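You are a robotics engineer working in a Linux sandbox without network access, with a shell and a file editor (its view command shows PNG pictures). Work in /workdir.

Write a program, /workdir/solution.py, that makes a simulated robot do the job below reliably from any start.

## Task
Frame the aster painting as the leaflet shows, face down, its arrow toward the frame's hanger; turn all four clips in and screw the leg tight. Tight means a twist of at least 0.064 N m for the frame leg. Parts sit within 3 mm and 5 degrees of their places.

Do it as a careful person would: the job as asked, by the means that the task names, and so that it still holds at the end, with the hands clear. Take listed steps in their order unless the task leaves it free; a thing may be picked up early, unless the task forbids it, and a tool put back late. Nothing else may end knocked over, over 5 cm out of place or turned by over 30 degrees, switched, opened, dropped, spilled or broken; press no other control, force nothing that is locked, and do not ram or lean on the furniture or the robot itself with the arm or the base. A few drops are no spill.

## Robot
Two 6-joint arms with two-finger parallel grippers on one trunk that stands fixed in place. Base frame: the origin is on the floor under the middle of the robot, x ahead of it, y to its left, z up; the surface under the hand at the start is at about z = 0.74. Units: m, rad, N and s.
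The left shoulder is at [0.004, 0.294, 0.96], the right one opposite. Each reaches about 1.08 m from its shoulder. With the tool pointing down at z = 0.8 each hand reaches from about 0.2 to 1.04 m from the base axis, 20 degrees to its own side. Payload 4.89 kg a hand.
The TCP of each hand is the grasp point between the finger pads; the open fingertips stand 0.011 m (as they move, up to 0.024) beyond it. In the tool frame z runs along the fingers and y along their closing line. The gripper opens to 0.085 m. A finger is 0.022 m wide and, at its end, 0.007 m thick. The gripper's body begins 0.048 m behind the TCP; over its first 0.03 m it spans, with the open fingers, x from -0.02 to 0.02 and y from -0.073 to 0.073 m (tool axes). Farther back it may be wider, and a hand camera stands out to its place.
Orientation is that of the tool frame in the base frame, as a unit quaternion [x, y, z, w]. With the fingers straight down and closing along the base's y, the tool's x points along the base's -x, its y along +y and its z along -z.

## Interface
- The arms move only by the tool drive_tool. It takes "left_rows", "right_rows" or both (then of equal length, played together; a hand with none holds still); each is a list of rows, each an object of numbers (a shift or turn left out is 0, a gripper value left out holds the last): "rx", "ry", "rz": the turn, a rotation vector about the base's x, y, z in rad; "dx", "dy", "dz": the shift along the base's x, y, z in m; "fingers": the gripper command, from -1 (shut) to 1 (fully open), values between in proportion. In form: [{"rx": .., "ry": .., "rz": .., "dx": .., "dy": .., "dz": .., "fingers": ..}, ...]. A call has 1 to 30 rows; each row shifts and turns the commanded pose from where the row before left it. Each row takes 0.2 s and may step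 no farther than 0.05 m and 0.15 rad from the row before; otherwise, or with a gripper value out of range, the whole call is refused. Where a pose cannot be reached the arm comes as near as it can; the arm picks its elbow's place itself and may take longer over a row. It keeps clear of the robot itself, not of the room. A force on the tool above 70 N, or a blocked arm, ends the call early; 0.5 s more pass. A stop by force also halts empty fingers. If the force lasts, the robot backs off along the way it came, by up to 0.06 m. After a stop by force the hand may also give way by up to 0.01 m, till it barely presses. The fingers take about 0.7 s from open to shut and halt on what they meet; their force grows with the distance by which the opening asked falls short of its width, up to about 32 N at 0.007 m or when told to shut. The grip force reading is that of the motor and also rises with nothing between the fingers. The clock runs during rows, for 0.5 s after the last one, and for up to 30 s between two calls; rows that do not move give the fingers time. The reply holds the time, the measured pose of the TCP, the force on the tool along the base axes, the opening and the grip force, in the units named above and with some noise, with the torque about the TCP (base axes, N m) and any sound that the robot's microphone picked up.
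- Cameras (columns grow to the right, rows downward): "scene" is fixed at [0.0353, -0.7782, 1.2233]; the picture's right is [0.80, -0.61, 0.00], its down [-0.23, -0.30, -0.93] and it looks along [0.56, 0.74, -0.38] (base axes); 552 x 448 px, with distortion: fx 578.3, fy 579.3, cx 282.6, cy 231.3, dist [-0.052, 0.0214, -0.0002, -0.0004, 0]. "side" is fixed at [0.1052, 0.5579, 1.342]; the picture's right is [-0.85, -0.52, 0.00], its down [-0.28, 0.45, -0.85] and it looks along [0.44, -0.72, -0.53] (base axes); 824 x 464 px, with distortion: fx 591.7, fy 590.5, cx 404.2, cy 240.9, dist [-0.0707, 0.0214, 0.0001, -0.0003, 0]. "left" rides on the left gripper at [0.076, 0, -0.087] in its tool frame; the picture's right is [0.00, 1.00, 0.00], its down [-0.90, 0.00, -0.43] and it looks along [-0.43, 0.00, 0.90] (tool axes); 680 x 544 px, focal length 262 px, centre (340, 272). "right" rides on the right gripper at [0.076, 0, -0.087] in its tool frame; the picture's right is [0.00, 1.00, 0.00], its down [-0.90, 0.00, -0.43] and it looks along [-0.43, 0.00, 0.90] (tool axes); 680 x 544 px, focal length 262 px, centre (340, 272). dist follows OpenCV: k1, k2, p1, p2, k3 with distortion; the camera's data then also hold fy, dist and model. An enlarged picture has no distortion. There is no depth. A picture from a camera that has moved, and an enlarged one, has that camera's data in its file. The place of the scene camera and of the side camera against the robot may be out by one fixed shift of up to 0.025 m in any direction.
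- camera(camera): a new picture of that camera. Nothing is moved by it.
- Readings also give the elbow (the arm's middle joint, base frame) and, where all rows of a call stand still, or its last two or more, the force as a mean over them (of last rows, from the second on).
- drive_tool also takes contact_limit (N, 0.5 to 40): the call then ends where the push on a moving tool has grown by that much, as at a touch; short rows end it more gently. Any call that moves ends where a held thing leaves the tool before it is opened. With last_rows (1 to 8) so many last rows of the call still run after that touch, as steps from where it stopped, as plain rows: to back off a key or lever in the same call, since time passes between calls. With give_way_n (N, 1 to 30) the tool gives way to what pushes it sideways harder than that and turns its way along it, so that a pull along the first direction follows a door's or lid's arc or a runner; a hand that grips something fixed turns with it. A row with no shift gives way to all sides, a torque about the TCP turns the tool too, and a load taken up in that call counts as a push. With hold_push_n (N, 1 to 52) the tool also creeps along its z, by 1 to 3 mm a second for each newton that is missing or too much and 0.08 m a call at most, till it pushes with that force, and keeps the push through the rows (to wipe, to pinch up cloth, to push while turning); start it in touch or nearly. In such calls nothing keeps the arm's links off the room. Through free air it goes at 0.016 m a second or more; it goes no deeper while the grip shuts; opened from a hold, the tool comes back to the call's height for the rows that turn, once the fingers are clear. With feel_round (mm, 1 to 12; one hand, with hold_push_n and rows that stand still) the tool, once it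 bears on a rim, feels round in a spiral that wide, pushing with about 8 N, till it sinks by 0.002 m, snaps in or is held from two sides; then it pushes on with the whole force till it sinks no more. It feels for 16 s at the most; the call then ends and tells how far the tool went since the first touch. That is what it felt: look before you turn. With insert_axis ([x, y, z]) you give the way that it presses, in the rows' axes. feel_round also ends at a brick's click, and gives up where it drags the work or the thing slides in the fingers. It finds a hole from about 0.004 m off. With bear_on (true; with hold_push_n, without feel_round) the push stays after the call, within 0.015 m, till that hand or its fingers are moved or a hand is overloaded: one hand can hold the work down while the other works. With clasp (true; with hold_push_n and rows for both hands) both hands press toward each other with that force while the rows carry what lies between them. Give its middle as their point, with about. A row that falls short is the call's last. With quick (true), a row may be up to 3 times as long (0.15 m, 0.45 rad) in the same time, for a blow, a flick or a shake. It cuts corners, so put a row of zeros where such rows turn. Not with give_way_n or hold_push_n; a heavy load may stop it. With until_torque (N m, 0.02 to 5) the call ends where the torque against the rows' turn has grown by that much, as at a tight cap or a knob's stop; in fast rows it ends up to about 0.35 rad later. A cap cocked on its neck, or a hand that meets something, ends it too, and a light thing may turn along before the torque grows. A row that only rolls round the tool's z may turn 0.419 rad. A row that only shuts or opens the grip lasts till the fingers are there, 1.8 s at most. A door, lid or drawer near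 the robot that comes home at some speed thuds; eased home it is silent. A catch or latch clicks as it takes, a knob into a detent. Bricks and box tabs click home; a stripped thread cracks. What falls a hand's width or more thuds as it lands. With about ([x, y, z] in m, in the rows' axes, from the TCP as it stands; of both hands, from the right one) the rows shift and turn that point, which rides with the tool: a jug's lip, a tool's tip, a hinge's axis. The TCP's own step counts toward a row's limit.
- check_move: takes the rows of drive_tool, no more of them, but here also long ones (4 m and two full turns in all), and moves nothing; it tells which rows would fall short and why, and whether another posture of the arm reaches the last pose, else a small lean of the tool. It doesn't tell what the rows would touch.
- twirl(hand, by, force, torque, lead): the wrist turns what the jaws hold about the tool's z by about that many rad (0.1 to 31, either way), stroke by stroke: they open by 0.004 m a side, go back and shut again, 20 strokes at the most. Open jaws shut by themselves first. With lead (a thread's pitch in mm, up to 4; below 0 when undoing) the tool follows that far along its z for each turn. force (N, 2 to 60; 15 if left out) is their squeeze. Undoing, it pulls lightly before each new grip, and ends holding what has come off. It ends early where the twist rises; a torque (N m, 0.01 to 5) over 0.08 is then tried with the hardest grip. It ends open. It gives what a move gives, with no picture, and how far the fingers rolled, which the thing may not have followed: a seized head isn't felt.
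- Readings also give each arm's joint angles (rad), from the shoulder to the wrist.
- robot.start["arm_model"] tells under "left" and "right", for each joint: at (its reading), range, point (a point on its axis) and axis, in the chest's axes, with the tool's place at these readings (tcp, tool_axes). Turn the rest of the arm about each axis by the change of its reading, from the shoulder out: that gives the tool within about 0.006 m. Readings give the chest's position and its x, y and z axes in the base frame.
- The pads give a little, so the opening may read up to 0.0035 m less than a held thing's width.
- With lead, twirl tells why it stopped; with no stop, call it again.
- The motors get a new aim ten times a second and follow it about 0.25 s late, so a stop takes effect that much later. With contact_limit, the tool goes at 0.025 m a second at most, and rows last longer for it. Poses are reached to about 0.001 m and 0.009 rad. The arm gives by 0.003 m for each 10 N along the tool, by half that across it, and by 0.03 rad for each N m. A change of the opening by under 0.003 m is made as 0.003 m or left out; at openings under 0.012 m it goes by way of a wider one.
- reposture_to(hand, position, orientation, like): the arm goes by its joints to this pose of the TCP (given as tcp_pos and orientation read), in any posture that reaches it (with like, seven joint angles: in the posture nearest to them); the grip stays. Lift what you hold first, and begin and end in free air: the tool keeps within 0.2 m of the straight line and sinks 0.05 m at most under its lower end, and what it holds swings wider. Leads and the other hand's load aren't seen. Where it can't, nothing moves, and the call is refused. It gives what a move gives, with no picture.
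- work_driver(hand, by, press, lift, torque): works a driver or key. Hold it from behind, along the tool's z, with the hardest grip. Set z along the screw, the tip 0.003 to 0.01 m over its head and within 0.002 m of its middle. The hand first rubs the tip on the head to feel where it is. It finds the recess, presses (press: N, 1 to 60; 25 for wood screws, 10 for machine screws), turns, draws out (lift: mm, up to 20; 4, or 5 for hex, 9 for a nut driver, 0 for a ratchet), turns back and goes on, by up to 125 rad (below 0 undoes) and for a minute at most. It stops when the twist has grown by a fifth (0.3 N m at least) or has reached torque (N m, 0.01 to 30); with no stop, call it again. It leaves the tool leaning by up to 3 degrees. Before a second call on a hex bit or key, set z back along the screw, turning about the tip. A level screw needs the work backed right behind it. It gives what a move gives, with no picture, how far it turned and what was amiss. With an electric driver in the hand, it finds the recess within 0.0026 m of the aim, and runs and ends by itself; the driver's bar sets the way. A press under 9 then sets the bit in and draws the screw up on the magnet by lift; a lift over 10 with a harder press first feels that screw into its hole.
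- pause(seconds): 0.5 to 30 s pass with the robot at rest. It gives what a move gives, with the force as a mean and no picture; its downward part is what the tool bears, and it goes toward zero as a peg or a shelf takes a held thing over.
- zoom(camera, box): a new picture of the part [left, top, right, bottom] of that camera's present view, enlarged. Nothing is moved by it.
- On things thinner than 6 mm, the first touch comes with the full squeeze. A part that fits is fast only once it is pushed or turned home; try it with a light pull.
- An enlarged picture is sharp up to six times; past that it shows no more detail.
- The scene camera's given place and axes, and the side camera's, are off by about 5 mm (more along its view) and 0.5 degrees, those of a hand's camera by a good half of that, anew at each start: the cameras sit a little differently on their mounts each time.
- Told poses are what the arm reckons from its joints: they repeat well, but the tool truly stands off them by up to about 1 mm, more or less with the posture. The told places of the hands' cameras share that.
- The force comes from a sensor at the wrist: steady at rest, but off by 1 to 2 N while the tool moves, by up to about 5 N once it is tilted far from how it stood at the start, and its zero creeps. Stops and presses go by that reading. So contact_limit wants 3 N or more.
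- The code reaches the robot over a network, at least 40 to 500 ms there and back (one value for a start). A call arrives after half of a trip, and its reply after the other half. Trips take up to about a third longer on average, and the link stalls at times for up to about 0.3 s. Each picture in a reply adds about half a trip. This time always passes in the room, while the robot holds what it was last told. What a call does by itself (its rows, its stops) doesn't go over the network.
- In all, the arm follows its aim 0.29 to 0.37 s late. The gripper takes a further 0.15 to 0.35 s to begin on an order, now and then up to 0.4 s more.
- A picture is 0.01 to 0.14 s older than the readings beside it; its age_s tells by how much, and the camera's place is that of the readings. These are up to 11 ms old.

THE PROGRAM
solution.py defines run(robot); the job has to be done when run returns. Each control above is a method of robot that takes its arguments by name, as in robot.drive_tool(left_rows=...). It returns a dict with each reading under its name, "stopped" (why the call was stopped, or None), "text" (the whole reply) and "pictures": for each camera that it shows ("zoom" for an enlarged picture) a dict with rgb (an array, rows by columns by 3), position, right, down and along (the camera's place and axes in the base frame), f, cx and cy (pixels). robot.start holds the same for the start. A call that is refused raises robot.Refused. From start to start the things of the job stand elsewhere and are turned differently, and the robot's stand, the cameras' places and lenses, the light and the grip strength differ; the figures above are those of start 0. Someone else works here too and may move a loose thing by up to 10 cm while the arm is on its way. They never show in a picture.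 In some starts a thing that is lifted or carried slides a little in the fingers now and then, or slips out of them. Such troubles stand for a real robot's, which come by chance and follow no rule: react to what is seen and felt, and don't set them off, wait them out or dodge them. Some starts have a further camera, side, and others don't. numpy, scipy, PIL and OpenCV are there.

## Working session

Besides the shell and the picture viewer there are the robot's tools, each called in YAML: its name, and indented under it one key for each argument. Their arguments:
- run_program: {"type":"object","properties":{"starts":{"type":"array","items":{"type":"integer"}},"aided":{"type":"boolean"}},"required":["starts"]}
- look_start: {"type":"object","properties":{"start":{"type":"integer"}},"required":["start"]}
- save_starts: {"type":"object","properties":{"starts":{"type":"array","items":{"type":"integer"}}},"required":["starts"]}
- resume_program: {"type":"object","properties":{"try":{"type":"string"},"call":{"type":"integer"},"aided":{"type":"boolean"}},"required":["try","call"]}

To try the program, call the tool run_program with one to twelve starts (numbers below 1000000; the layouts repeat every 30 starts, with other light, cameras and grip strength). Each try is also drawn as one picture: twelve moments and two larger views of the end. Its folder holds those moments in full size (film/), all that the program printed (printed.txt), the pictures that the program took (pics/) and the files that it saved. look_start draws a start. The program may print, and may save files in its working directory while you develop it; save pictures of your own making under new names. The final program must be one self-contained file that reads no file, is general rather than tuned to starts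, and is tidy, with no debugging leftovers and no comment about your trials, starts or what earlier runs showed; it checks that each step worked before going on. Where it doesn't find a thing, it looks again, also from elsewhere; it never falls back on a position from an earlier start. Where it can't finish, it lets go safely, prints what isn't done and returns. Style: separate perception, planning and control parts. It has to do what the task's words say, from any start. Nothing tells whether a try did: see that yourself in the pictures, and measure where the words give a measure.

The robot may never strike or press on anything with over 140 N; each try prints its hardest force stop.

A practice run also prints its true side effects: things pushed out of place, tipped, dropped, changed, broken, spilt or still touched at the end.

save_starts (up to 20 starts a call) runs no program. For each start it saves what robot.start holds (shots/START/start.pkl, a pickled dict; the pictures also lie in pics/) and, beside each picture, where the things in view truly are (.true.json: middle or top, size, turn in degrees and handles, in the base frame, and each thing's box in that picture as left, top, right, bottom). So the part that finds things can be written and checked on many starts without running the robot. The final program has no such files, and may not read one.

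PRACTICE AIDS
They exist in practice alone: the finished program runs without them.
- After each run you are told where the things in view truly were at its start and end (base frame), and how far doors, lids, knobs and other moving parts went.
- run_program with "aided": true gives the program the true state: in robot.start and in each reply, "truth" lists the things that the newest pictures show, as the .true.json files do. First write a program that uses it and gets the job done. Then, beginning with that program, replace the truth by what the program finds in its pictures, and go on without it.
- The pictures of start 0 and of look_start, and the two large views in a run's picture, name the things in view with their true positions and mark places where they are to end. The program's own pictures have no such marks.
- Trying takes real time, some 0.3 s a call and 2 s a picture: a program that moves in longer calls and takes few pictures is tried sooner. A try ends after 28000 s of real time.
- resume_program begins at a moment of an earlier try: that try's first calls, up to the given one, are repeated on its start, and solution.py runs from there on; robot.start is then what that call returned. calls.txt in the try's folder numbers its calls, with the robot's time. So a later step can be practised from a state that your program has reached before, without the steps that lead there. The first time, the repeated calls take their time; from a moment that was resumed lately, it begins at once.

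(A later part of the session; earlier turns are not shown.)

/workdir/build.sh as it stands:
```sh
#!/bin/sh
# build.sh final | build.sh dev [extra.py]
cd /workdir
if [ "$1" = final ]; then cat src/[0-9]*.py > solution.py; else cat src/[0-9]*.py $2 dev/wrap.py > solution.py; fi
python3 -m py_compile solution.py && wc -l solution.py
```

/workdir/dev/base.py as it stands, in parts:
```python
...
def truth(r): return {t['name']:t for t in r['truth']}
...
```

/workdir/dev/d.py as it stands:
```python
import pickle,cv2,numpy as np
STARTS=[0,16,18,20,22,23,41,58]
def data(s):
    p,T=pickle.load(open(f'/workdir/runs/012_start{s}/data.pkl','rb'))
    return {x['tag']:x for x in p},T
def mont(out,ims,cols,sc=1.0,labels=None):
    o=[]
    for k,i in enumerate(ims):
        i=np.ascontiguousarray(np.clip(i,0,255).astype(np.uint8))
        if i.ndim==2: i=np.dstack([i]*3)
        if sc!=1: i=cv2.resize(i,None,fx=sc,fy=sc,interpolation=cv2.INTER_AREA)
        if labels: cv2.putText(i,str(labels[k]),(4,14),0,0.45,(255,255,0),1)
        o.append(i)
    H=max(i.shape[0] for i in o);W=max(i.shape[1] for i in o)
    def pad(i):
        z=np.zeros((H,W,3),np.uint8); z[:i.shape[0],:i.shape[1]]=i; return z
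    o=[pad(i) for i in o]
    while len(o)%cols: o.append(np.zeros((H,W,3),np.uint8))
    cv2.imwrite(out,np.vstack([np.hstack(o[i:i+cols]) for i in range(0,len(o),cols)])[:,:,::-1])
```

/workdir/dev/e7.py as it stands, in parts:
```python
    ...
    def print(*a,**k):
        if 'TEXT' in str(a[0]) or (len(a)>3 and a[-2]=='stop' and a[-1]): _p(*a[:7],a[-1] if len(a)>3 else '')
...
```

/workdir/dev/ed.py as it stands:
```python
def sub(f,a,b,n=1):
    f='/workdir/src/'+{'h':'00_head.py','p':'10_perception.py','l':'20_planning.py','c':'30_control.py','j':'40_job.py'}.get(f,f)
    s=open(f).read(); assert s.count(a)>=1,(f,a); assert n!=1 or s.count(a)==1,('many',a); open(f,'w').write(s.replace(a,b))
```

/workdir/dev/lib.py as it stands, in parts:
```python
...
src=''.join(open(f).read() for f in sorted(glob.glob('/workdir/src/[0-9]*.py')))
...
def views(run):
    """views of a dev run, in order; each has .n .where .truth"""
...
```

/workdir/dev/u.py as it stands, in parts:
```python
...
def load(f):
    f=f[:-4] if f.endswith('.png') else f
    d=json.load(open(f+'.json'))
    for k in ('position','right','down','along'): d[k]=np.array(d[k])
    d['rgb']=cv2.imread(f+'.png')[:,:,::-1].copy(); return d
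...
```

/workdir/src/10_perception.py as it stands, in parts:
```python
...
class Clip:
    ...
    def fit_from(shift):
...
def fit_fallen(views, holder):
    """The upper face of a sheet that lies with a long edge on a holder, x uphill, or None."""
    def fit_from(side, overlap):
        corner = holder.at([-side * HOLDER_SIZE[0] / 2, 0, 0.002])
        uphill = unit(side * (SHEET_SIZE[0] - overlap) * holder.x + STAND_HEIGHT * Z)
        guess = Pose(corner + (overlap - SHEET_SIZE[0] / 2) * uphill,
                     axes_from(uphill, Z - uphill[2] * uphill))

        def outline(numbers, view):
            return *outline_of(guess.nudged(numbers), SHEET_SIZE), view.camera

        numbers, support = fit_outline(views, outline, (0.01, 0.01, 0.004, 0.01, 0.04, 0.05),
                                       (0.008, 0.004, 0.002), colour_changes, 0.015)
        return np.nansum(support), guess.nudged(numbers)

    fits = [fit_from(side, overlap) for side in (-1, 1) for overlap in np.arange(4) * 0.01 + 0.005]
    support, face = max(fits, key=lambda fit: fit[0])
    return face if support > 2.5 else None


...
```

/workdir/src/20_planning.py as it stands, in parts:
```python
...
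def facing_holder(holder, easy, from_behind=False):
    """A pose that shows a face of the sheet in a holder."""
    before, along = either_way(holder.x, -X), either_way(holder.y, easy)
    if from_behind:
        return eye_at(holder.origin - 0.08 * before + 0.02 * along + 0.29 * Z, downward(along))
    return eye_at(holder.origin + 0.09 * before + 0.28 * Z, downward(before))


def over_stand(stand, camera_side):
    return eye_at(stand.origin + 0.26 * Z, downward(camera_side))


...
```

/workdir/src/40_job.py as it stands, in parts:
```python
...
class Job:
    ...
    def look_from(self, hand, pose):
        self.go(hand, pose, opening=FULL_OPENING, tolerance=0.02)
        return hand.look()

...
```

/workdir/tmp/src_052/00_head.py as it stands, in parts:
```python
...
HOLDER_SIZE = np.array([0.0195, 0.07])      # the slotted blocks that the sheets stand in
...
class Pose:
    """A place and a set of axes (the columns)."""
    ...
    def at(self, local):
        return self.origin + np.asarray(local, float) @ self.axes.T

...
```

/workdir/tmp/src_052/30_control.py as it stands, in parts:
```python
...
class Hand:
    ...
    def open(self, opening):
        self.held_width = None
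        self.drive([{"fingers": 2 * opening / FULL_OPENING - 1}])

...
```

```bash
cd /workdir; cat src/40_job.py
```

```text
# ---------------------------------------------------------------------------
# The job
# ---------------------------------------------------------------------------

class Job:
    def __init__(self, robot):
        self.robot = robot
        self.hands = [Hand(robot, "left"), Hand(robot, "right")]
        self.board = Pose.level([0.42, 0, BOARD_HEIGHT_GUESS])
        self.frame = None
        self.holders = {}       # of each sheet that is not yet in the frame, y as the sheet's own
        self.block = None       # the leg's
        self.active = None

    # --- getting about

    def hand_for(self, point):
        """The hand on that side of the board, with the other one out of its way."""
        return self.take_turn(self.hands[0] if self.board.local(point)[1] > 0 else self.hands[1])

    def take_turn(self, hand):
        """Hand the work over; each arm reckons heights a little differently."""
        if self.active not in (None, hand):
            self.park(self.active)
        self.active = hand
        lift = (hand.board_height - self.board.origin[2]) * Z
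        self.board, self.frame = self.board.shifted(lift), self.frame.shifted(lift)
        return hand

    def go(self, hand, pose, **options):
        hand.travel(pose, self.board.origin[2] + CLEAR_HEIGHT, **options)

    def look_from(self, hand, pose):
        self.go(hand, pose, opening=FULL_OPENING, tolerance=0.02)
        return hand.look()

    def park(self, hand):
        aside = self.board.origin + [0, 0.35 * hand.side, 0.3]
        self.go(hand, Pose(aside, downward(-X)), tolerance=0.05)

    def carry(self, hand, pose, reach, leaving):
        """Bring the held thing, whose foot is `reach` below the TCP, from its stand to a pose."""
        standing = [(holder, (0.04, SHEET_SIZE[1] + 0.005), SHEET_SIZE[0])
                    for holder in self.holders.values() if holder is not leaving]
        if self.block not in (None, leaving):
            standing.append((self.block, (0.05, 0.1), STAND_HEIGHT + LEG_LENGTH))
        height = carrying_height(hand.pose.origin, pose.origin, standing, self.board)
        hand.travel(pose, height + reach, step=0.025, tolerance=0.001)

    def pick(self, hand, pose, width):
        """Grip a standing thing from above and draw it off its stand; tells whether that worked."""
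        above = pose.shifted((GRIP_DEPTH + 0.008) * Z)
        self.go(hand, above, opening=width + GRIP_PLAY, tolerance=0.001)
        if not hand.feel(pose, step=0.005) and hand.grip(width):
            hand.rise(STAND_HEIGHT + 0.008, step=0.008)
            return True
        hand.open(width + GRIP_PLAY)
        hand.rise(GRIP_DEPTH + 0.01)
        return False

    def put_back(self, hand):
        """Set down what the hand still holds where it was taken from."""
        if hand.held_width:
            above = hand.taken_at.shifted(0.04 * Z)
            hand.travel(above, self.board.origin[2] + 0.25, tolerance=0.001)
            hand.feel(hand.taken_at)
            hand.open(hand.held_width + GRIP_PLAY)
            hand.rise(0.04)

    # --- finding things

    def find_frame(self):
        """Look over the table with both hands, from several places if need be."""
        views = []
        for ahead, aside in ((0.42, 0.25), (0.52, 0.2), (0.36, 0.4)):
            for hand in self.hands:
                hand.travel(Pose(np.array([ahead, aside * hand.side, 1.08]), downward(-X)), 1.08,
                            opening=FULL_OPENING, tolerance=0.05)
                views.append(hand.look())
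            self.frame = spot_frame(views, BOARD_HEIGHT_GUESS + FRAME_HEIGHT)
            board = spot_board(views, BOARD_HEIGHT_GUESS)
            if self.frame and board:
                self.board = board
                return
        raise Failed("the frame is not to be seen")

    def calibrate(self, hand):
        """Learn how the hand's camera sits, and the board's height, from the frame."""
        for _ in range(3):
            views = [self.look_from(hand, pose) for pose in calibration_tour(self.frame, hand.easy)]
            seen = calibrate(views, self.frame, height_known=False)
            if seen is None:
                self.search_frame(hand)
                continue
            guess = seen[1].origin[2] - FRAME_HEIGHT
            felt = hand.height_under(seen[1].origin, either_way(seen[1].y, hand.easy),
                                     guess - 0.008, guess + 0.008)
            if felt is None:
                continue
            seen = calibrate(views, seen[1].shifted((felt - guess) * Z), height_known=True)
            frame = seen and facing_from_hanger(views[-1].remounted(seen[0]), seen[1])
            if frame:
                hand.mount, hand.board_height, self.frame = seen[0], felt, frame
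                self.board = self.board.moved_to([*self.board.origin[:2], felt])
                return
        raise Failed(f"the {hand.name} camera can't make out the frame")

    def search_frame(self, hand):
        """Find the frame anew, as someone may have moved it."""
        for aside in (0.0, 0.1, -0.1):
            lookout = Pose(self.board.at([0, aside, 0.3]), downward(-X))
            hand.travel(lookout, lookout.origin[2], tolerance=0.02)
            found = spot_frame([hand.look()], self.frame.origin[2])
            if found:
                self.frame = found if found.x @ self.frame.x > 0 else found.turned(turn(Z, 180))
                return
        raise Failed("the frame is not to be seen any more")

    def see_frame(self, hand, go_over):
        """Measure the frame from where `go_over` takes the hand; returns the view."""
        for _ in range(4):
            go_over()
            view = hand.look()
            frame = fit_wooden_top(view, self.frame, FRAME_SIZE)
            if frame:
                self.frame = frame
                return view
            self.search_frame(hand)
        raise Failed("the frame can't be measured")

    def view_frame(self, hand, quarter_turns=0):
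        def go_over():
            along = either_way(self.frame.y, hand.easy)
            side = turn(Z, 90 * quarter_turns * hand.side) @ along
            self.go(hand, over_frame(self.frame, side), opening=FULL_OPENING)

        return self.see_frame(hand, go_over)

    def see_clips(self, hand):
        """The frame's clips; those that don't show from one side are looked for from others."""
        clips = {}
        for quarter_turns in range(3):
            for clip in find_clips(self.view_frame(hand, quarter_turns), self.frame):
                clips.setdefault(round(clip.inward), clip)
            if len(clips) == 4:
                break
        return list(clips.values())

    def see_boss(self, hand):
        """The middle of the boss's top, in the frame's axes."""
        for quarter_turns in range(3):
            boss = find_boss(self.view_frame(hand, quarter_turns), self.frame)
            if boss is not None:
                return self.frame.local(boss)
        raise Failed("the boss is not to be seen")

    def inspect(self, hand, holder):
        """What stands in a holder, and its own pose there; (None, None) if nothing does."""
        for from_behind in (False, True):
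            view = self.look_from(hand, facing_holder(holder, hand.easy, from_behind))
            face = fit_standing(view, holder)
            kind, sheet = read_face(view, face) if face else (None, None)
            if sheet:
                return kind, sheet
        return None, None

    def survey(self):
        """Find the sheets in their holders and the leg's block."""
        for stagger in (0.0, 0.05, -0.03):
            views = []
            for hand in self.hands[::-1]:
                self.take_turn(hand)
                views += [self.look_from(hand, pose)
                          for pose in survey_tour(self.board, hand.easy, stagger)]
            holders, blocks = find_stands(views, self.board, self.frame)
            if len(holders) >= len(STACK) and blocks:
                break
        self.block = blocks[0] if blocks else None
        for holder in sorted(holders, key=lambda holder: -holder.origin[1]):
            kind, sheet = self.inspect(self.hand_for(holder.origin), holder)
            if kind:
                self.holders[kind] = Pose.level(holder.origin,
                                                heading(either_way(holder.y, sheet.y)) - 90)

    def measure_stand(self, hand, stand, size, camera_side):
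        view = self.look_from(hand, over_stand(stand, camera_side))
        return fit_wooden_top(view, stand, size, (0.005, 0.002, 0.001), least=0.3) or stand

    # --- the sheets

    def lay_in(self, kind):
        for _ in range(5):
            try:
                taken = self.take_sheet(kind)
                if taken is None:
                    self.survey()
                    continue
                hand, grip = taken
                self.lay_down(hand, kind, grip)
                self.settle(hand, kind)
                self.check_face(hand, kind)
                return
            except Slipped:
                print(f"The {kind} has slipped.")
        raise Failed(f"the {kind} can't be brought into the frame")

    def take_sheet(self, kind):
        """Take a sheet from its holder; returns the hand and its pose in the sheet's axes."""
        if kind not in self.holders:
            return None
        hand = self.hand_for(self.holders[kind].origin)
        clips = self.see_clips(hand) if kind == "backboard" else []
        camera_side = either_way(self.holders[kind].y, hand.easy)
        grip = (self.take_standing(hand, kind, camera_side, clips)
                or self.take_fallen(hand, kind, camera_side, clips))
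        return grip and (hand, grip)

    def take_standing(self, hand, kind, camera_side, clips):
        holder = self.measure_stand(hand, self.holders[kind], HOLDER_SIZE, camera_side)
        found, sheet = self.inspect(hand, holder)
        if found != kind:
            return None
        self.holders[kind] = holder
        sheet = upright_in(holder, sheet, symmetric=kind in SYMMETRIC, frame=self.frame)
        grip = sheet_grip(kind, sheet, camera_side, clips)
        return grip if self.pick(hand, sheet.carrying(grip), THICKNESS[kind]) else None

    def take_fallen(self, hand, kind, camera_side, clips):
        """Take up a sheet that has toppled and lies with an edge on its holder."""
        holder = self.holders[kind]
        view, face = self.free_edge(hand, holder, camera_side)
        found, sheet = read_face(view, face) if face else (None, None)
        if found != kind:
            return None
        sheet = sheet or Pose(face.origin, axes_from(np.cross(face.z, holder.y), -face.z))
        sheet = upright_in(holder, sheet, symmetric=kind in SYMMETRIC, frame=self.frame)
        grip = sheet_grip(kind, sheet, camera_side, clips)
        standing = sheet.carrying(grip).shifted(-0.03 * either_way(holder.x, face.x))

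        # Pinched at its edge and raised, the sheet swings in between the fingers.
        opening = THICKNESS[kind] + GRIP_PLAY
        before, round_edge = pinching(face, standing, opening, self.board)
        self.go(hand, before.shifted(0.02 * Z), opening=opening, tolerance=0.001)
        hand.feel(before, step=0.004)
        hand.follow([round_edge], step=0.004)
        hand.open(0.0)
        hand.rise(SHEET_SIZE[0], step=0.005)
        if not hand.grip(THICKNESS[kind]):
            return None
        hand.move(standing.shifted((GRIP_DEPTH + 0.005) * Z), step=0.01)
        hand.feel(standing, force=7)
        hand.grip_deeper(hand.pose.origin[2] - standing.origin[2])
        hand.rise(STAND_HEIGHT + 0.008, step=0.008)
        return grip

    def free_edge(self, hand, holder, camera_side):
        """Draw a fallen sheet on till it overhangs its holder; returns a view, and its upper face."""
        for _ in range(4):
            views = [self.look_from(hand, pose) for pose in (
                facing_holder(holder, hand.easy, from_behind=True), over_stand(holder, camera_side))]
            face = fit_fallen(views, holder)
            if face is None:
                break
            spot, shift = drawing_over(face, holder)
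            if np.linalg.norm(shift) < 0.004:
                return views[-1], face
            top = self.board.origin[2] + STAND_HEIGHT
            if hand.height_under(spot, camera_side, top - 0.006, top + 0.015) is None:
                break       # it lies flat
            hand.drag([hand.pose.shifted(shift)], step=0.002)
        return None, None

    def lay_down(self, hand, kind, grip):
        plan = LayDown(kind, grip, self.frame)
        if not any(self.stand_in_frame(hand, kind, plan) for _ in range(3)):
            raise Failed(f"the {kind} doesn't go into the frame")
        hand.follow([plan.upright(plan.afloat), *plan.leaning_over()])
        hand.open(LOWERING_OPENING)
        way = plan.lowering()
        if hand.follow(way):
            hand.follow(way[-1:], step=0.003)
        self.holders.pop(kind, None)
        hand.rise(0.04)

    def stand_in_frame(self, hand, kind, plan):
        """Stand the held sheet in the rebate, and learn by that just how it lies in the fingers."""
        def go_over():
            plan.frame = self.frame
            above = plan.upright(FIN_HEIGHT + HEADROOM, yaw)
            self.carry(hand, above, plan.reach, self.holders.get(kind))

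        yaw = ENTRY_YAW * sign(np.cross(plan.upright(0).x, hand.easy)[2])
        self.see_frame(hand, go_over)
        go_over()

        # Pressed on its foot, a sheet that has turned in the fingers comes square again.
        stands = hand.feel(plan.upright(plan.ground - 0.006, yaw), force=7)
        if not (stands and self.frame_is_there(hand)):
            return False
        plan.frame = self.frame
        plan.slide(hand.pose.origin[2] - plan.upright(plan.ground).origin[2])
        if plan.depth < LEAST_DEPTH:
            hand.grip_deeper(GRIP_DEPTH - plan.depth)
            plan.slide(plan.depth - GRIP_DEPTH)
        hand.follow([hand.pose.shifted((plan.afloat - plan.ground) * Z)], step=0.004)
        hand.follow([plan.upright(plan.afloat, part * yaw) for part in np.linspace(1, 0, 12)])

        # The frame gives way when pushed: afterwards the sheet's end lies against its wall.
        push = -sign(self.board.local(self.frame.origin)[1])
        hand.follow([plan.upright(plan.afloat).shifted(0.003 * push * self.frame.y)], step=0.001)
        if not self.frame_is_there(hand):
            return False
        beside = self.frame.local(hand.pose.origin)[1] - push * (REBATE_SIZE - SHEET_SIZE)[1] / 2
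        plan.frame, plan.grip = self.frame, plan.grip.moved_to([plan.grip.origin[0], beside, 0])
        return True

    def frame_is_there(self, hand):
        frame = fit_wooden_top(hand.look(), self.frame, FRAME_SIZE)
        self.frame = frame or self.frame
        return frame is not None

    def settle(self, hand, kind):
        """Feel whether a sheet lies flat in the rebate, and slide it off the rim if it doesn't."""
        level = self.frame.origin[2] + top_of(kind)

        def excess(probe):
            height = hand.height_under(self.frame.at(probe), either_way(self.frame.y, hand.easy),
                                       level - 0.006, level + 0.025)
            return -0.006 if height is None else height - level

        for _ in range(7):
            self.view_frame(hand)
            heights = [excess(probe) for probe in SEAT_PROBES[:2]]
            if np.abs(heights).max() < 0.0013:
                return
            heights += [excess(probe) for probe in SEAT_PROBES[2:]]
            if max(heights) < -0.0013:
                raise Slipped(f"the {kind} is not in the frame")
            spot, shift = slide_off_rim(heights)
            if shift.any():
                excess(spot)
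                hand.drag([hand.pose.shifted(self.frame.axes @ shift)], step=0.001)
                hand.rise(0.02)
        raise Failed(f"the {kind} doesn't lie flat in the frame")

    def check_face(self, hand, kind):
        """See that a sheet which has a right way round lies so."""
        if kind in SYMMETRIC:
            return
        for quarter_turns in range(3):
            view = self.view_frame(hand, quarter_turns)
            found, sheet = read_face(view, self.frame.shifted(top_of(kind) * Z))
            if found == kind and sheet and np.allclose(sheet.axes, self.frame.axes, atol=0.1):
                return
        raise Failed(f"the {kind} doesn't lie the right way round")

    # --- the clips

    def turn_clips(self):
        hand = self.active
        for _ in range(10):
            clips = self.see_clips(hand)
            out = [clip for clip in clips if abs(clip.to_go) > 3.5]
            if not out and len(clips) == 4:
                return
            if out:
                self.turn_clip(hand, max(out, key=lambda clip: abs(clip.to_go)))
        raise Failed("not all four clips are turned in")

    def turn_clip(self, hand, clip):
        swing = clip_swing(self.frame, clip, hand.easy)
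        above = swing[0].shifted(0.015 * Z)
        hand.travel(above, above.origin[2] + 0.025, opening=FIN_OPENING, tolerance=0.001)
        if not hand.feel(swing[0], step=0.004):
            hand.open(0.0)
            hand.follow(swing[1:])
            hand.open(FIN_OPENING)
        hand.rise(0.03)

    # --- the leg

    def fit_leg(self):
        for _ in range(5):
            if self.block is None:
                self.survey()
                continue
            hand = self.hand_for(self.block.origin)
            boss = self.see_boss(hand)
            try:
                if not self.take_leg(hand):
                    self.block = None
                    continue
                if not any(self.enter_stud(hand, boss) for _ in range(3)):
                    raise Failed("the leg's stud doesn't find the boss's hole")
            except Slipped:
                print("The leg has slipped.")
                continue
            return self.tighten(hand, self.frame.at(boss)[2])
        raise Failed("the leg can't be brought to the frame")

    def take_leg(self, hand):
        block = self.measure_stand(hand, self.block, BLOCK_SIZE, -X)
        return self.pick(hand, holding_leg(block.origin - STUD_LENGTH * Z), LEG_WIDTH)

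    def enter_stud(self, hand, boss):
        """Set the stud into the boss's hole; a touch on the backboard is the gauge of its depth."""
        def beside(height):
            return holding_leg(self.frame.at([0, 0, boss[2] + height]))

        def sunk():
            return 0.0013 < on_boss.origin[2] - hand.pose.origin[2] < 0.004

        def go_over():
            self.carry(hand, beside(HEADROOM + 0.01), LEG_REACH, self.block)

        self.see_frame(hand, go_over)
        if not hand.feel(beside(-BOSS_HEIGHT - 0.006), step=0.002):
            return False
        on_boss = hand.pose.moved_to([*self.frame.at(boss)[:2], hand.pose.origin[2] + BOSS_HEIGHT])
        above = on_boss.shifted(0.003 * Z)
        hand.travel(above, above.origin[2] + 0.001, step=0.01, tolerance=0.0007)
        if hand.feel(on_boss.shifted(-0.005 * Z), step=0.001) and not sunk():
            hand.drive([{}] * 5, hold_push_n=6, feel_round=3)
        return sunk()

    def tighten(self, hand, boss_height):
        """Screw the leg in till it takes the twist, and feel whether it is down on the boss."""
        home = boss_height + LEG_LENGTH
        for _ in range(3):
            tight = hand.screw_in(LEG_TWIST, LEG_PITCH)
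            hand.turn_on(14)
            axis = hand.pose.origin
            hand.open(LEG_WIDTH + GRIP_PLAY)
            hand.rise(GRIP_DEPTH + 0.01)
            top = hand.height_under(axis, -X, home - 0.008, home + 0.008)
            hand.rise(0.01)
            if top is None:
                break
            if tight and top < home + 0.0012:
                print(f"The leg has taken a twist of {LEG_TWIST} N m.")
                return
            hand.open(LEG_WIDTH + GRIP_PLAY)
            hand.feel(holding_leg(np.append(axis[:2], top - LEG_LENGTH - STUD_LENGTH)), step=0.004)
        raise Failed("the leg doesn't get tight")

    # --- all of it

    def prepare(self):
        self.find_frame()
        for hand in self.hands:
            self.park(hand)
        for hand in self.hands:
            self.calibrate(self.take_turn(hand))
        self.survey()

    def withdraw(self):
        for hand in self.hands:
            for move in (self.put_back, self.park):
                try:
                    move(hand)
                except (Failed, Slipped, self.robot.Refused) as trouble:
                    print(f"The {hand.name} hand can't withdraw: {trouble}.")

    def work(self):
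        steps = [("finding the parts", self.prepare)]
        steps += [(f"laying in the {kind}", partial(self.lay_in, kind)) for kind in STACK]
        steps += [("turning the clips in", self.turn_clips), ("screwing the leg on", self.fit_leg)]
        for number, (_, step) in enumerate(steps):
            try:
                step()
            except Exception as trouble:    # whatever it is, the hands still have to let go
                left = ", ".join(name for name, _ in steps[number:])
                print(f"Stopped: {trouble}. Not done: {left}.")
                break
        else:
            print("The painting is framed, the clips are turned in and the leg is tight.")
        self.withdraw()


def run(robot):
    Job(robot).work()
```

```bash
cd /workdir; cat dev/t51.py; echo ------; cat dev/x_fall.py; echo ------; cat dev/wrap.py; echo -----; cat dev/ed.py; cat dev/lg.sh; ls runs | tail -20
```

```text
from lib import *
import lib, time
NAMES={'pane': 'acrylic pane', 'mount': 'window mount', 'painting': 'aster painting', 'backboard': 'frame backboard'}
src2=src.replace("    return face if support > 2.5 and face.x[2] > 0.04 else None","    return support, face, sorted(round(f[0],1) for f in fits)")
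G={}; exec(compile(src2,'s','exec'),G)
for s in range(12):
    vs=views(f'056_start{s}'); st=pickle.load(open(f'/workdir/runs/056_start{s}/states.pkl','rb'))
    for n,kind,S in st:
        v=[v for v in vs if v.n>n][:3]
        holder=Pose(*map(np.array,S['holders'][kind]))
        t=v[2].truth[NAMES[kind]]
        W=[x() for x in v]; o=''
        for use in ([0,2],[1,2],[0,1,2]):
            sup,face,alls=G['fit_fallen']([W[i] for i in use],holder)
            o+=' | %.1f %s %.1f'%(sup,((face.origin-0.001*face.z-t['centre'])*1e3).round(1),np.degrees(face.x[2]))
        print(s,kind[:5],t['tilt'],o)
------
TRACED = ('fit_fallen', 'read_face', 'fit_standing', 'drawing_over', 'fit_wooden_top')
_NAMES = {'pane': 'acrylic pane', 'mount': 'window mount', 'painting': 'aster painting', 'backboard': 'frame backboard'}
def dev_run(robot):
    job = Job(robot)
    standing, survey = Job.take_standing, Job.survey
    rng = np.random.default_rng(int(abs(robot.start['left_tcp_pos'][0] * 1e4 + robot.start['right_tcp_pos'][1] * 1e5)) + SEED)
    todo = {k: 2 for k in STACK if rng.uniform() < {'pane': 0.6, 'mount': 0.7}.get(k, 1.0)}
    def take_standing(self, hand, kind, camera_side, clips):
        grip = standing(self, hand, kind, camera_side, clips)
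        if grip and todo.get(kind):
            todo[kind] -= 1
            up, side = rng.uniform(0.012, 0.035), -hand.side
            rows = [dict(dz=up / 2, dx=sign(rng.uniform(-1, 1)) * rng.uniform(0.0004, 0.0009))] * 2 + [dict(dz=(0.054 - up) / 2, fingers=-0.85), dict(dz=(0.054 - up) / 2)]
            rows += [{}] * int(rng.integers(0, 3)) + [dict(dy=0.022 * side, dx=-0.003, rz=0.05 * side)] * 3
            hand.held_width = None
            hand.drive(rows)
            n = robot.n
            self.look_from(hand, over_stand(self.holders[kind], camera_side))
            t = _TRUTH[_NAMES[kind]]
            print(kind, 'call', n, ((np.array(t['centre']) - self.holders[kind].origin) * 1e3).round(0), t.get('tilt'))
            if abs(t['tilt'] - 90) > 10: todo[kind] = 0
            raise Slipped()
        return grip
    count = [0]
    def survey2(self):
        count[0] += 1
        if count[0] > 2: raise Failed('dev: no more surveys')
        if count[0] == 1: survey(self)
    Job.take_standing, Job.survey = take_standing, survey2
    job.turn_clips = job.fit_leg = lambda: None
    job.work()
SEED = 0
------


# ======== development wrapper (not part of the final program) ========
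import pickle as _pickle, traceback as _tb, inspect as _inspect
np.set_printoptions(precision=4, suppress=True, linewidth=220)
_LOG = open('log.txt', 'w')
_VIEWS = []
_TRUTH = {}
def _log(*a):
    print(*a, file=_LOG); _LOG.flush()
def _fmt(x):
    if isinstance(x, Pose): return 'P(%s x%s z%s)' % ((x.origin*1e3).round(1), x.x.round(3), x.z.round(3))
    if isinstance(x, Clip): return 'Clip(%s,%.0f)' % ((x.screw[:2]*1e3).round(1), x.to_go)
    if isinstance(x, (list, tuple)): return '[' + ', '.join(_fmt(i) for i in x) + ']'
    if isinstance(x, (float, np.floating)): return '%.4f' % x
    return str(x).replace('\n', '')
def _where():
    return '>'.join(f.function for f in _inspect.stack(0)[::-1] if isinstance(f.frame.f_locals.get('self'), Job) and f.function not in ('work', 'go', 'look_from'))
class _Robot:
    def __init__(s, r): s.r = r; s.start = r.start; s.Refused = r.Refused; s.n = 0; s.last = {}
    def __getattr__(s, name):
        def call(**k):
            s.n += 1
            rep = getattr(s.r, name)(**k)
            side = k.get('hand') or ('left' if 'left_rows' in k else 'right' if 'right_rows' in k else None)
            o = '%d %s %s' % (s.n, _where(), name[:5])
            if side and side+'_tcp_pos' in rep:
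                g = lambda key: rep.get(side+'_'+key)
                o += ' %s t%.0f p%s F%s M%s gap %.1f/%.0f q7 %.1f' % (side[0], rep['time_s'], (np.array(g('tcp_pos'))*1e3).round(1), g('contact_force'), g('moment'), g('finger_gap')*1e3, g('grasp_force'), g('joint angles')[-1])
                ex = [l for l in rep['text'].split('\n') if not l.startswith(('left_', 'right_', 'chest', 'time_s', 'left joints', 'right joints'))]
                if ex: o += ' || ' + ' | '.join(ex)[:260]
            _log(o)
            for t in rep.get('truth', []):
                v = {q: t[q] for q in ('centre', 'yaw', 'tilt', 'now') if q in t}
                if s.last.get(t['name']) != v and name == 'camera':
                    s.last[t['name']] = v; _log('      T', t['name'], *v.values())
                _TRUTH[t['name']] = t
            return rep
        return call
def _trace(name):
    f = globals()[name]
    def g(*a, **k):
        r = f(*a, **k); _log('    =', name, _fmt(r)); return r
    globals()[name] = g
for _n in TRACED if 'TRACED' in globals() else ('spot_frame', 'spot_board', 'calibrate', 'fit_wooden_top', 'find_clips', 'find_boss', 'find_stands', 'fit_standing', 'read_face', 'find_lying', 'find_leg'):
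    if _n in globals(): _trace(_n)
_look = Hand.look
def _look2(self):
    v = _look(self)
    _VIEWS.append(dict(n=self.robot.n, where=_where(), name=self.name, tool=(v.tool.origin, v.tool.axes), opening=v.opening, mount=self.mount, gains=self.gains, told=(v.told.origin, v.told.axes), truth=dict(_TRUTH)))
    return v
Hand.look = _look2
_hu = Hand.height_under
def _hu2(self, *a):
    r = _hu(self, *a); _log('    = height', _fmt(r)); return r
Hand.height_under = _hu2
_run = run
def run(robot):
    try:
        (dev_run if 'dev_run' in globals() else _run)(_Robot(robot))
    except Exception:
        _log(_tb.format_exc()); print(_tb.format_exc()[-700:])
    _pickle.dump(_VIEWS, open('views.pkl', 'wb'))
-----
def sub(f,a,b,n=1):
    f='/workdir/src/'+{'h':'00_head.py','p':'10_perception.py','l':'20_planning.py','c':'30_control.py','j':'40_job.py'}.get(f,f)
    s=open(f).read(); assert s.count(a)>=1,(f,a); assert n!=1 or s.count(a)==1,('many',a); open(f,'w').write(s.replace(a,b))
#!/bin/sh
sed -E 's/ M\[[^]]*\]//; s/stopped in row.*changed.*/TOUCH/; s/lay_in>//; s/<genexpr>>//; s/lay_down>stand_in_frame/sif/; s/take_sheet>//; s/<listcomp>//; s/take_fallen/tf/; s/ q7 [-0-9.]*//' /workdir/runs/$1/log.txt | grep -v "T [a-z]* turn\|T picture\|T frame leg\| camer$" | cut -c1-200
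056_start3
056_start4
056_start5
056_start6
056_start7
056_start8
056_start9
057_start0
058_start0
059_start0
060_start0
060_start1
060_start2
060_start7
061_start0
061_start1
061_start10
061_start11
061_start2
061_start7
```

```bash
cd /workdir/dev; python3 - <<'E'
from ed import sub
sub('p','''    def fit_from(side, overlap):
        corner = holder.at([-side * HOLDER_SIZE[0] / 2, 0, 0.002])
''','''    def fit_from(side, overlap, along):
        corner = holder.at([-side * HOLDER_SIZE[0] / 2, along, 0.002])
''')
sub('p','''    fits = [fit_from(side, overlap) for side in (-1, 1) for overlap in np.arange(4) * 0.01 + 0.005]
    support, face = max(fits, key=lambda fit: fit[0])
''','''    guesses = product((-1, 1), (0.005, 0.015, 0.025, 0.035), (0.0, -0.012, 0.012))
    support, face = max((fit_from(*guess) for guess in guesses), key=lambda fit: fit[0])
''')
sub('h','from functools import partial\n','from functools import partial\nfrom itertools import product\n')
E
cat lib.py; cat > t51.py <<'E'
from lib import *
import lib, time, sys
from multiprocessing import Pool
NAMES={'pane': 'acrylic pane', 'mount': 'window mount', 'painting': 'aster painting', 'backboard': 'frame backboard'}
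a="    return face if support > 2.5 else None"
assert a in src
src2=src.replace(a,"    return support, face")
G={}; exec(compile(src2,'s','exec'),G)
def one(s):
    out=[]
    vs=views(f'056_start{s}'); st=pickle.load(open(f'/workdir/runs/056_start{s}/states.pkl','rb'))
    for n,kind,S in st:
        v=[v for v in vs if v.n>n][:3]
        holder=Pose(*map(np.array,S['holders'][kind]))
        t=v[2].truth[NAMES[kind]]
        W=[x() for x in v]; o=''
        for use in ([1,2],):
            t0=time.time()
            sup,face=G['fit_fallen']([W[i] for i in use],holder)
            o+=' | %.1f %s %.1f  %.1fs'%(sup,((face.origin-0.001*face.z-t['centre'])*1e3).round(1),np.degrees(face.x[2]),time.time()-t0)
        out.append(f"{s} {kind[:5]} {t['tilt']} {o}")
    return out
for o in Pool(4).map(one,range(12)): print('\n'.join(o))
E
nproc; OMP_NUM_THREADS=1 python3 t51.py
```

```text
import glob
src=''.join(open(f).read() for f in sorted(glob.glob('/workdir/src/[0-9]*.py')))
exec(compile(src,'sol','exec'))
from d import *
np.set_printoptions(precision=2,suppress=True,linewidth=200)
CAMAX=np.array([[0,1,0],[-0.9032,0,-0.4292],[-0.4292,0,0.9032]]).T
def V(p,mount=np.zeros(6),gap=0.085,gains=np.ones(3)):
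    R=np.column_stack([p['right'],p['down'],p['along']])@CAMAX.T
    tool=Pose(np.array(p['position'])-R@[0.076,0,-0.087],R)
    return View(p,tool,gap,mount,gains)
import json,os
def views(run):
    """views of a dev run, in order; each has .n .where .truth"""
    d=glob.glob(f'/workdir/runs/{run}*')[0] if not os.path.isdir(f'/workdir/runs/{run}') else f'/workdir/runs/{run}'
    meta=pickle.load(open(d+'/views.pkl','rb'))
    fs=sorted(f for f in glob.glob(d+'/pics/*.png') if not os.path.basename(f).startswith('000'))
    fs=fs[len(fs)-len(meta):] if len(fs)>len(meta) else fs
    out=[]
    for m,f in zip(meta,fs):
        out.append(Lazy(m,f))
    return out
class Lazy:
    def __init__(s,m,f): s.m=m; s.f=f; s.n=m['n']; s.where=m['where']; s.truth=m['truth']; s.name=m['name']
    def __call__(s):
        m=s.m; p=dict(rgb=cv2.imread(s.f)[:,:,::-1],f=262.5,cx=340.,cy=272.,position=m['told'][0],right=m['told'][1][:,0],down=m['told'][1][:,1],along=m['told'][1][:,2])
        j=json.load(open(s.f[:-4]+'.json')); p.update(f=j['f'],cx=j['cx'],cy=j['cy'])
        assert np.allclose(j['position'],p['position'],atol=1e-3),s.f
        v=View(p,Pose(*m['tool']),m['opening'],m['mount'],m.get('gains',np.ones(3))); v.raw=p['rgb']; return v
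2
0 pane 10  | 3.4 [0.4 1.6 3. ] 7.5  4.5s
0 backb 175  | 3.5 [-0.7  0.6  4.3] 4.8  3.9s
1 paint 172  | 3.8 [-0.1  0.3  1.2] 7.9  4.7s
1 mount 7  | 3.8 [0.1 0.5 0.6] 6.7  4.6s
2 pane 10  | 3.4 [0.8 0.9 2.9] 7.5  4.6s
2 mount 180  | 3.8 [ 0.1 -0.4  0.9] 0.4  4.1s
3 paint 88  | 1.5 [-25.5 -19.9 -34.6] 18.8  5.3s
3 mount 90  | 2.0 [-21.7  -0.1 -42.8] 14.9  6.6s
4 paint 7  | 3.8 [0.1 0.7 1.2] 6.8  4.2s
4 mount 90  | 1.8 [ 40.6  -0.7 -47.2] 8.1  5.3s
5 pane 10  | 3.4 [0.9 0.4 3.4] 7.2  4.8s
5 backb 91  | 1.7 [ 35.3  -4.6 -37.7] 14.7  4.8s
6 pane 89  | 1.8 [ 51.9  20.3 -43.8] -2.1  5.7s
6 mount 172  | 4.0 [-0.9 -0.6  0.8] 8.1  3.6s
7 paint 172  | 3.9 [-0.7 -0.8  0.9] 8.2  4.3s
7 backb 175  | 3.6 [-0.7 -0.7  3.9] 5.2  4.3s
8 pane 173  | 3.4 [ 0.4 -0.3  1.8] 7.5  4.6s
8 backb 175  | 3.6 [0.  0.3 4.5] 5.2  5.4s
9 paint 180  | 3.8 [1.4 0.5 1.5] 1.6  5.5s
9 mount 7  | 3.8 [0.5 0.1 1.8] 6.9  5.4s
10 paint 0  | 3.6 [-0.4 -1.   1. ] 0.2  5.3s
10 backb 91  | 1.6 [-49.3   7.1 -44.8] 0.5  4.7s
11 pane 10  | 3.1 [ 1.5 -0.   3.6] 7.0  4.9s
11 backb 175  | 3.6 [-0.4 -0.1  4.3] 4.6  3.7s
```

```bash
cd /workdir; cat runs/061_start2/printed.txt; dev/lg.sh 061_start2 | tail -40; echo; cat runs/061_start7/printed.txt;  dev/lg.sh 061_start7 | tail -40
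```

```text
mount call 96 [-55.  -1.  -5.] 7
The mount has slipped.
painting call 172 [-55.  -1.  -5.] 7
The painting has slipped.
backboard call 244 [-56. -14.  -6.] 175
The backboard has slipped.
Stopped: dev: no more surveys. Not done: laying in the backboard, turning the clips in, screwing the leg on.
232 hand_for>take_turn>park drive r t570 p[ 372.7 -334.1 1048.3] F[-0.4, 0.1, -0.9] gap 85.1/0
233 see_clips>view_frame>see_frame>go_over drive l t575 p[401.2 -32.  897.2] F[-0.4, -0.5, 0.4] gap 85.1/0
    = fit_wooden_top P([400.8  13.3 764.4] x[ 1.    -0.002  0.   ] z[0. 0. 1.])
235 take_standing>take_standing>measure_stand drive l t578 p[292.9 178.6 933.2] F[-0.1, -0.4, -0.1] gap 85.1/0
    = fit_wooden_top P([295.3 254.8 760.4] x[1.    0.002 0.   ] z[0. 0. 1.])
237 take_standing>take_standing>inspect drive l t583 p[281.1 255.9 953.9] F[-0.1, -0.6, 0.1] gap 85.1/0
    = fit_standing P([292.4 254.7 799.3] x[-0.057 -0.     0.998] z[-0.998 -0.002 -0.057])
    = read_face [backboard, P([292.4 254.7 799.3] x[-0.057 -0.     0.998] z[-0.998 -0.002 -0.057])]
239 take_standing>take_standing>pick drive l t589 p[295.1 228.7 881.7] F[-0.3, 0.1, 0.3] gap 25.6/0
240 take_standing>take_standing>pick drive l t590 p[295.4 229.8 881.9] F[0.0, -0.3, 0.3] gap 25.6/0
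241 take_standing>take_standing>pick drive l t594 p[295.5 229.6 828.4] F[-0.5, -0.4, 0.1] gap 25.6/0
242 take_standing>take_standing>pick drive l t595 p[295.6 229.6 828.4] F[-0.2, -0.4, 0.1] gap 2.9/21
243 take_standing>take_standing>pick drive l t597 p[295.6 229.7 848.7] F[-0.1, -0.3, -0.9] gap 2.9/20
244 take_standing drive l t600 p[287.7 164.1 902.6] F[-0.2, 0.1, -0.1] gap 6.8/0
245 take_standing drive l t602 p[293.1 178.6 933.4] F[0.1, -0.4, 0.0] gap 85.1/0
      T frame backboard [0.239, 0.241, 0.754] -90.0 175
247 see_clips>view_frame>see_frame>go_over drive l t605 p[400.2 -32.5 897.3] F[-0.5, 0.0, 0.3] gap 85.1/0
    = fit_wooden_top P([400.8  13.3 764.4] x[ 1.    -0.002  0.   ] z[0. 0. 1.])
249 take_standing>take_standing>measure_stand drive l t608 p[295.5 178.4 933.7] F[0.2, -0.4, -0.1] gap 85.1/0
    = fit_wooden_top None
251 take_standing>take_standing>inspect drive l t613 p[280.9 255.4 952.7] F[-0.1, -0.4, -0.2] gap 85.1/0
    = fit_standing None
253 take_standing>take_standing>inspect drive l t618 p[375.4 199.  963.8] F[0.2, 0.0, -0.1] gap 85.1/0
    = fit_standing None
255 tf>free_edge drive l t621 p[375.4 199.  962.5] F[0.0, -0.2, 0.4] gap 85.1/0
257 tf>free_edge drive l t624 p[296.3 179.4 934. ] F[0.1, 0.1, 0.3] gap 85.1/0
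    = fit_fallen None
259 see_clips>view_frame>see_frame>go_over drive l t628 p[399.6 -33.3 897.2] F[-0.2, -0.2, 0.4] gap 85.1/0
    = fit_wooden_top P([400.6  13.3 764.4] x[ 1.    -0.001  0.   ] z[0. 0. 1.])
261 take_standing>take_standing>measure_stand drive l t632 p[295.6 178.5 932.9] F[-0.1, -0.4, 0.0] gap 85.1/0
    = fit_wooden_top None
263 take_standing>take_standing>inspect drive l t636 p[281.6 255.6 953.8] F[0.1, -0.4, 0.0] gap 85.1/0
    = fit_standing None
265 take_standing>take_standing>inspect drive l t641 p[375.2 199.2 963.6] F[0.1, -0.4, 0.2] gap 85.1/0
    = fit_standing None
267 tf>free_edge drive l t644 p[375.1 199.2 963.7] F[0.0, -0.4, 0.2] gap 85.1/0
269 tf>free_edge drive l t647 p[295.6 178.6 933. ] F[0.0, 0.0, 0.1] gap 85.1/0
    = fit_fallen None
271 withdraw>park drive l t652 p[ 372.1  366.3 1048. ] F[0.0, -0.1, -0.1] gap 85.1/0
272 withdraw>park drive r t654 p[ 372.8 -334.  1048.3] F[0.0, 0.0, -1.0] gap 85.1/0

pane call 64 [55.  1. -5.] 173
The pane has slipped.
Stopped: the right hand can't reach [ 0.367 -0.225  0.8  ]. Not done: laying in the pane, laying in the mount, laying in the painting, laying in the backboard, turning the clips in, screwing the leg on.
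    = fit_standing P([ 529.7 -227.6  799.3] x[0.004 0.    1.   ] z[-0.999 -0.035  0.004])
    = read_face [painting, P([ 529.7 -227.6  799.3] x[-0.004 -0.    -1.   ] z[ 0.999  0.035 -0.004])]
56 take_standing>take_standing>measure_stand drive r t110 p[ 395.8 -150.1  932.9] F[0.0, -0.3, -0.3] gap 84.7/0
    = fit_wooden_top P([ 394.2 -225.2  760.3] x[1.    0.001 0.   ] z[0. 0. 1.])
58 take_standing>take_standing>inspect drive r t114 p[ 380.1 -225.7  953.5] F[0.1, 0.3, -0.6] gap 84.7/0
    = fit_standing P([ 393.6 -225.6  799.3] x[-0.012 -0.     1.   ] z[-1.    -0.001 -0.012])
    = read_face [pane, P([ 393.6 -225.6  799.3] x[-0.012 -0.     1.   ] z[-1.    -0.001 -0.012])]
60 take_standing>take_standing>pick drive r t119 p[ 394.5 -225.2  881.7] F[0.0, -0.1, 0.3] gap 23.6/0
61 take_standing>take_standing>pick drive r t122 p[ 394.6 -225.6  827.9] F[-0.6, -0.1, -0.6] gap 23.6/0
62 take_standing>take_standing>pick drive r t124 p[ 394.8 -225.6  827.9] F[0.4, 0.4, -0.9] gap 1.9/31
63 take_standing>take_standing>pick drive r t126 p[ 394.5 -225.1  847.6] F[0.3, 0.1, -1.3] gap 1.9/30
64 take_standing drive r t128 p[ 383.3 -158.8  902.3] F[0.2, -0.4, -0.5] gap 7.2/0
65 take_standing drive r t130 p[ 397.2 -150.   932.9] F[0.0, 0.1, -0.5] gap 85.1/0
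      T acrylic pane [0.449, -0.224, 0.755] -90.0 173
67 take_standing>take_standing>measure_stand drive r t132 p[ 394.3 -149.1  933.7] F[-0.2, -0.5, -0.8] gap 85.1/0
    = fit_wooden_top P([ 394.2 -225.4  760.3] x[1. 0. 0.] z[0. 0. 1.])
69 take_standing>take_standing>inspect drive r t136 p[ 379.3 -225.9  952.2] F[0.0, 0.2, -0.2] gap 85.1/0
    = fit_standing None
71 take_standing>take_standing>inspect drive r t140 p[ 474.3 -169.4  963. ] F[0.2, -0.5, -0.1] gap 85.1/0
    = fit_standing None
73 tf>free_edge drive r t142 p[ 474.4 -169.3  963.8] F[-0.4, -0.3, -0.5] gap 85.1/0
75 tf>free_edge drive r t144 p[ 394.3 -149.1  933.1] F[-0.1, -0.4, -0.4] gap 85.1/0
    = fit_fallen P([ 448.1 -224.8  758.6] x[-0.992 -0.003  0.125] z[ 0.125 -0.002  0.992])
    = drawing_over [[ 0.4164 -0.2249  0.7626], [-0.0271 -0.     -0.    ]]
77 tf>free_edge drive r t149 p[ 415.8 -225.1  799.4] F[-0.3, 0.0, -0.1] gap 0.0/29
78 tf>free_edge drive r t152 p[ 416.  -224.9  785. ] F[1.2, -0.8, 0.4] gap 0.0/29 || TOUCH
79 tf>free_edge drive r t154 p[ 416.1 -224.9  785. ] F[0.5, -0.5, 0.6] gap 0.0/30 || TOUCH
    = height 0.7613
80 tf>free_edge drive r t158 p[ 390.1 -225.5  786. ] F[2.0, 0.1, 3.2] gap 0.0/27
81 tf>free_edge drive r t161 p[ 473.9 -168.6  962. ] F[-0.9, -0.2, -0.4] gap 85.1/0
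      T acrylic pane [0.424, -0.225, 0.758] -90.0 170
83 tf>free_edge drive r t163 p[ 393.9 -149.7  933.1] F[-0.3, -0.2, -0.4] gap 85.1/0
    = fit_fallen P([ 422.9 -225.6  760.3] x[-0.987 -0.003  0.163] z[ 0.163 -0.009  0.987])
    = drawing_over [[ 0.3913 -0.2257  0.7655], [-0.0021 -0.     -0.    ]]
    = read_face [pane, P([ 422.9 -225.6  760.3] x[-0.987 -0.003  0.163] z[ 0.163 -0.009  0.987])]
85 tf drive r t167 p[ 366.6 -224.6  844. ] F[1.1, -0.7, -0.1] gap 24.3/0 || right hand out of reach, approached as far as the arm can: row 7 (row 7: the arm would meet the robot's body; short by 0.008
86 tf drive r t168 p[ 367.  -224.6  843.2] F[0.9, -0.4, -0.7] gap 24.3/0 || right hand out of reach, approached as far as the arm can: row 1 (row 1: the arm would meet the robot's body; short by 0.022
87 tf drive r t169 p[ 367.  -224.6  843.2] F[1.1, -0.3, -0.6] gap 24.3/0 || right hand out of reach, approached as far as the arm can: row 1 (row 1: the arm would meet the robot's body; short by 0.022
88 withdraw>park drive l t171 p[ 467.7  363.6 1048.5] F[0.2, 0.9, -0.3] gap 84.7/0
89 withdraw>park drive r t175 p[ 467.8 -336.6 1049. ] F[-0.4, -0.2, -0.5] gap 24.3/0
```

```bash
cd /workdir/dev; python3 - <<'E'
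from ed import sub
sub('j','''        """Draw a fallen sheet on till it overhangs its holder; returns a view, and its upper face."""
        for _ in range(4):
            views = [self.look_from(hand, pose) for pose in (
                facing_holder(holder, hand.easy, from_behind=True), over_stand(holder, camera_side))]
''','''        """Draw a fallen sheet on till it overhangs its holder; returns a view and its face."""
        tour = facing_holder(holder, hand.easy, from_behind=True), over_stand(holder, camera_side)
        for _ in range(4):
            views = [self.look_from(hand, pose) for pose in tour]
''')
E
cd ..; sed -i 's/^SEED = 0/SEED = 7/' dev/x_fall.py; ./build.sh dev dev/x_fall.py; awk 'length>100' src/*.py
```

```text
1585 solution.py
```

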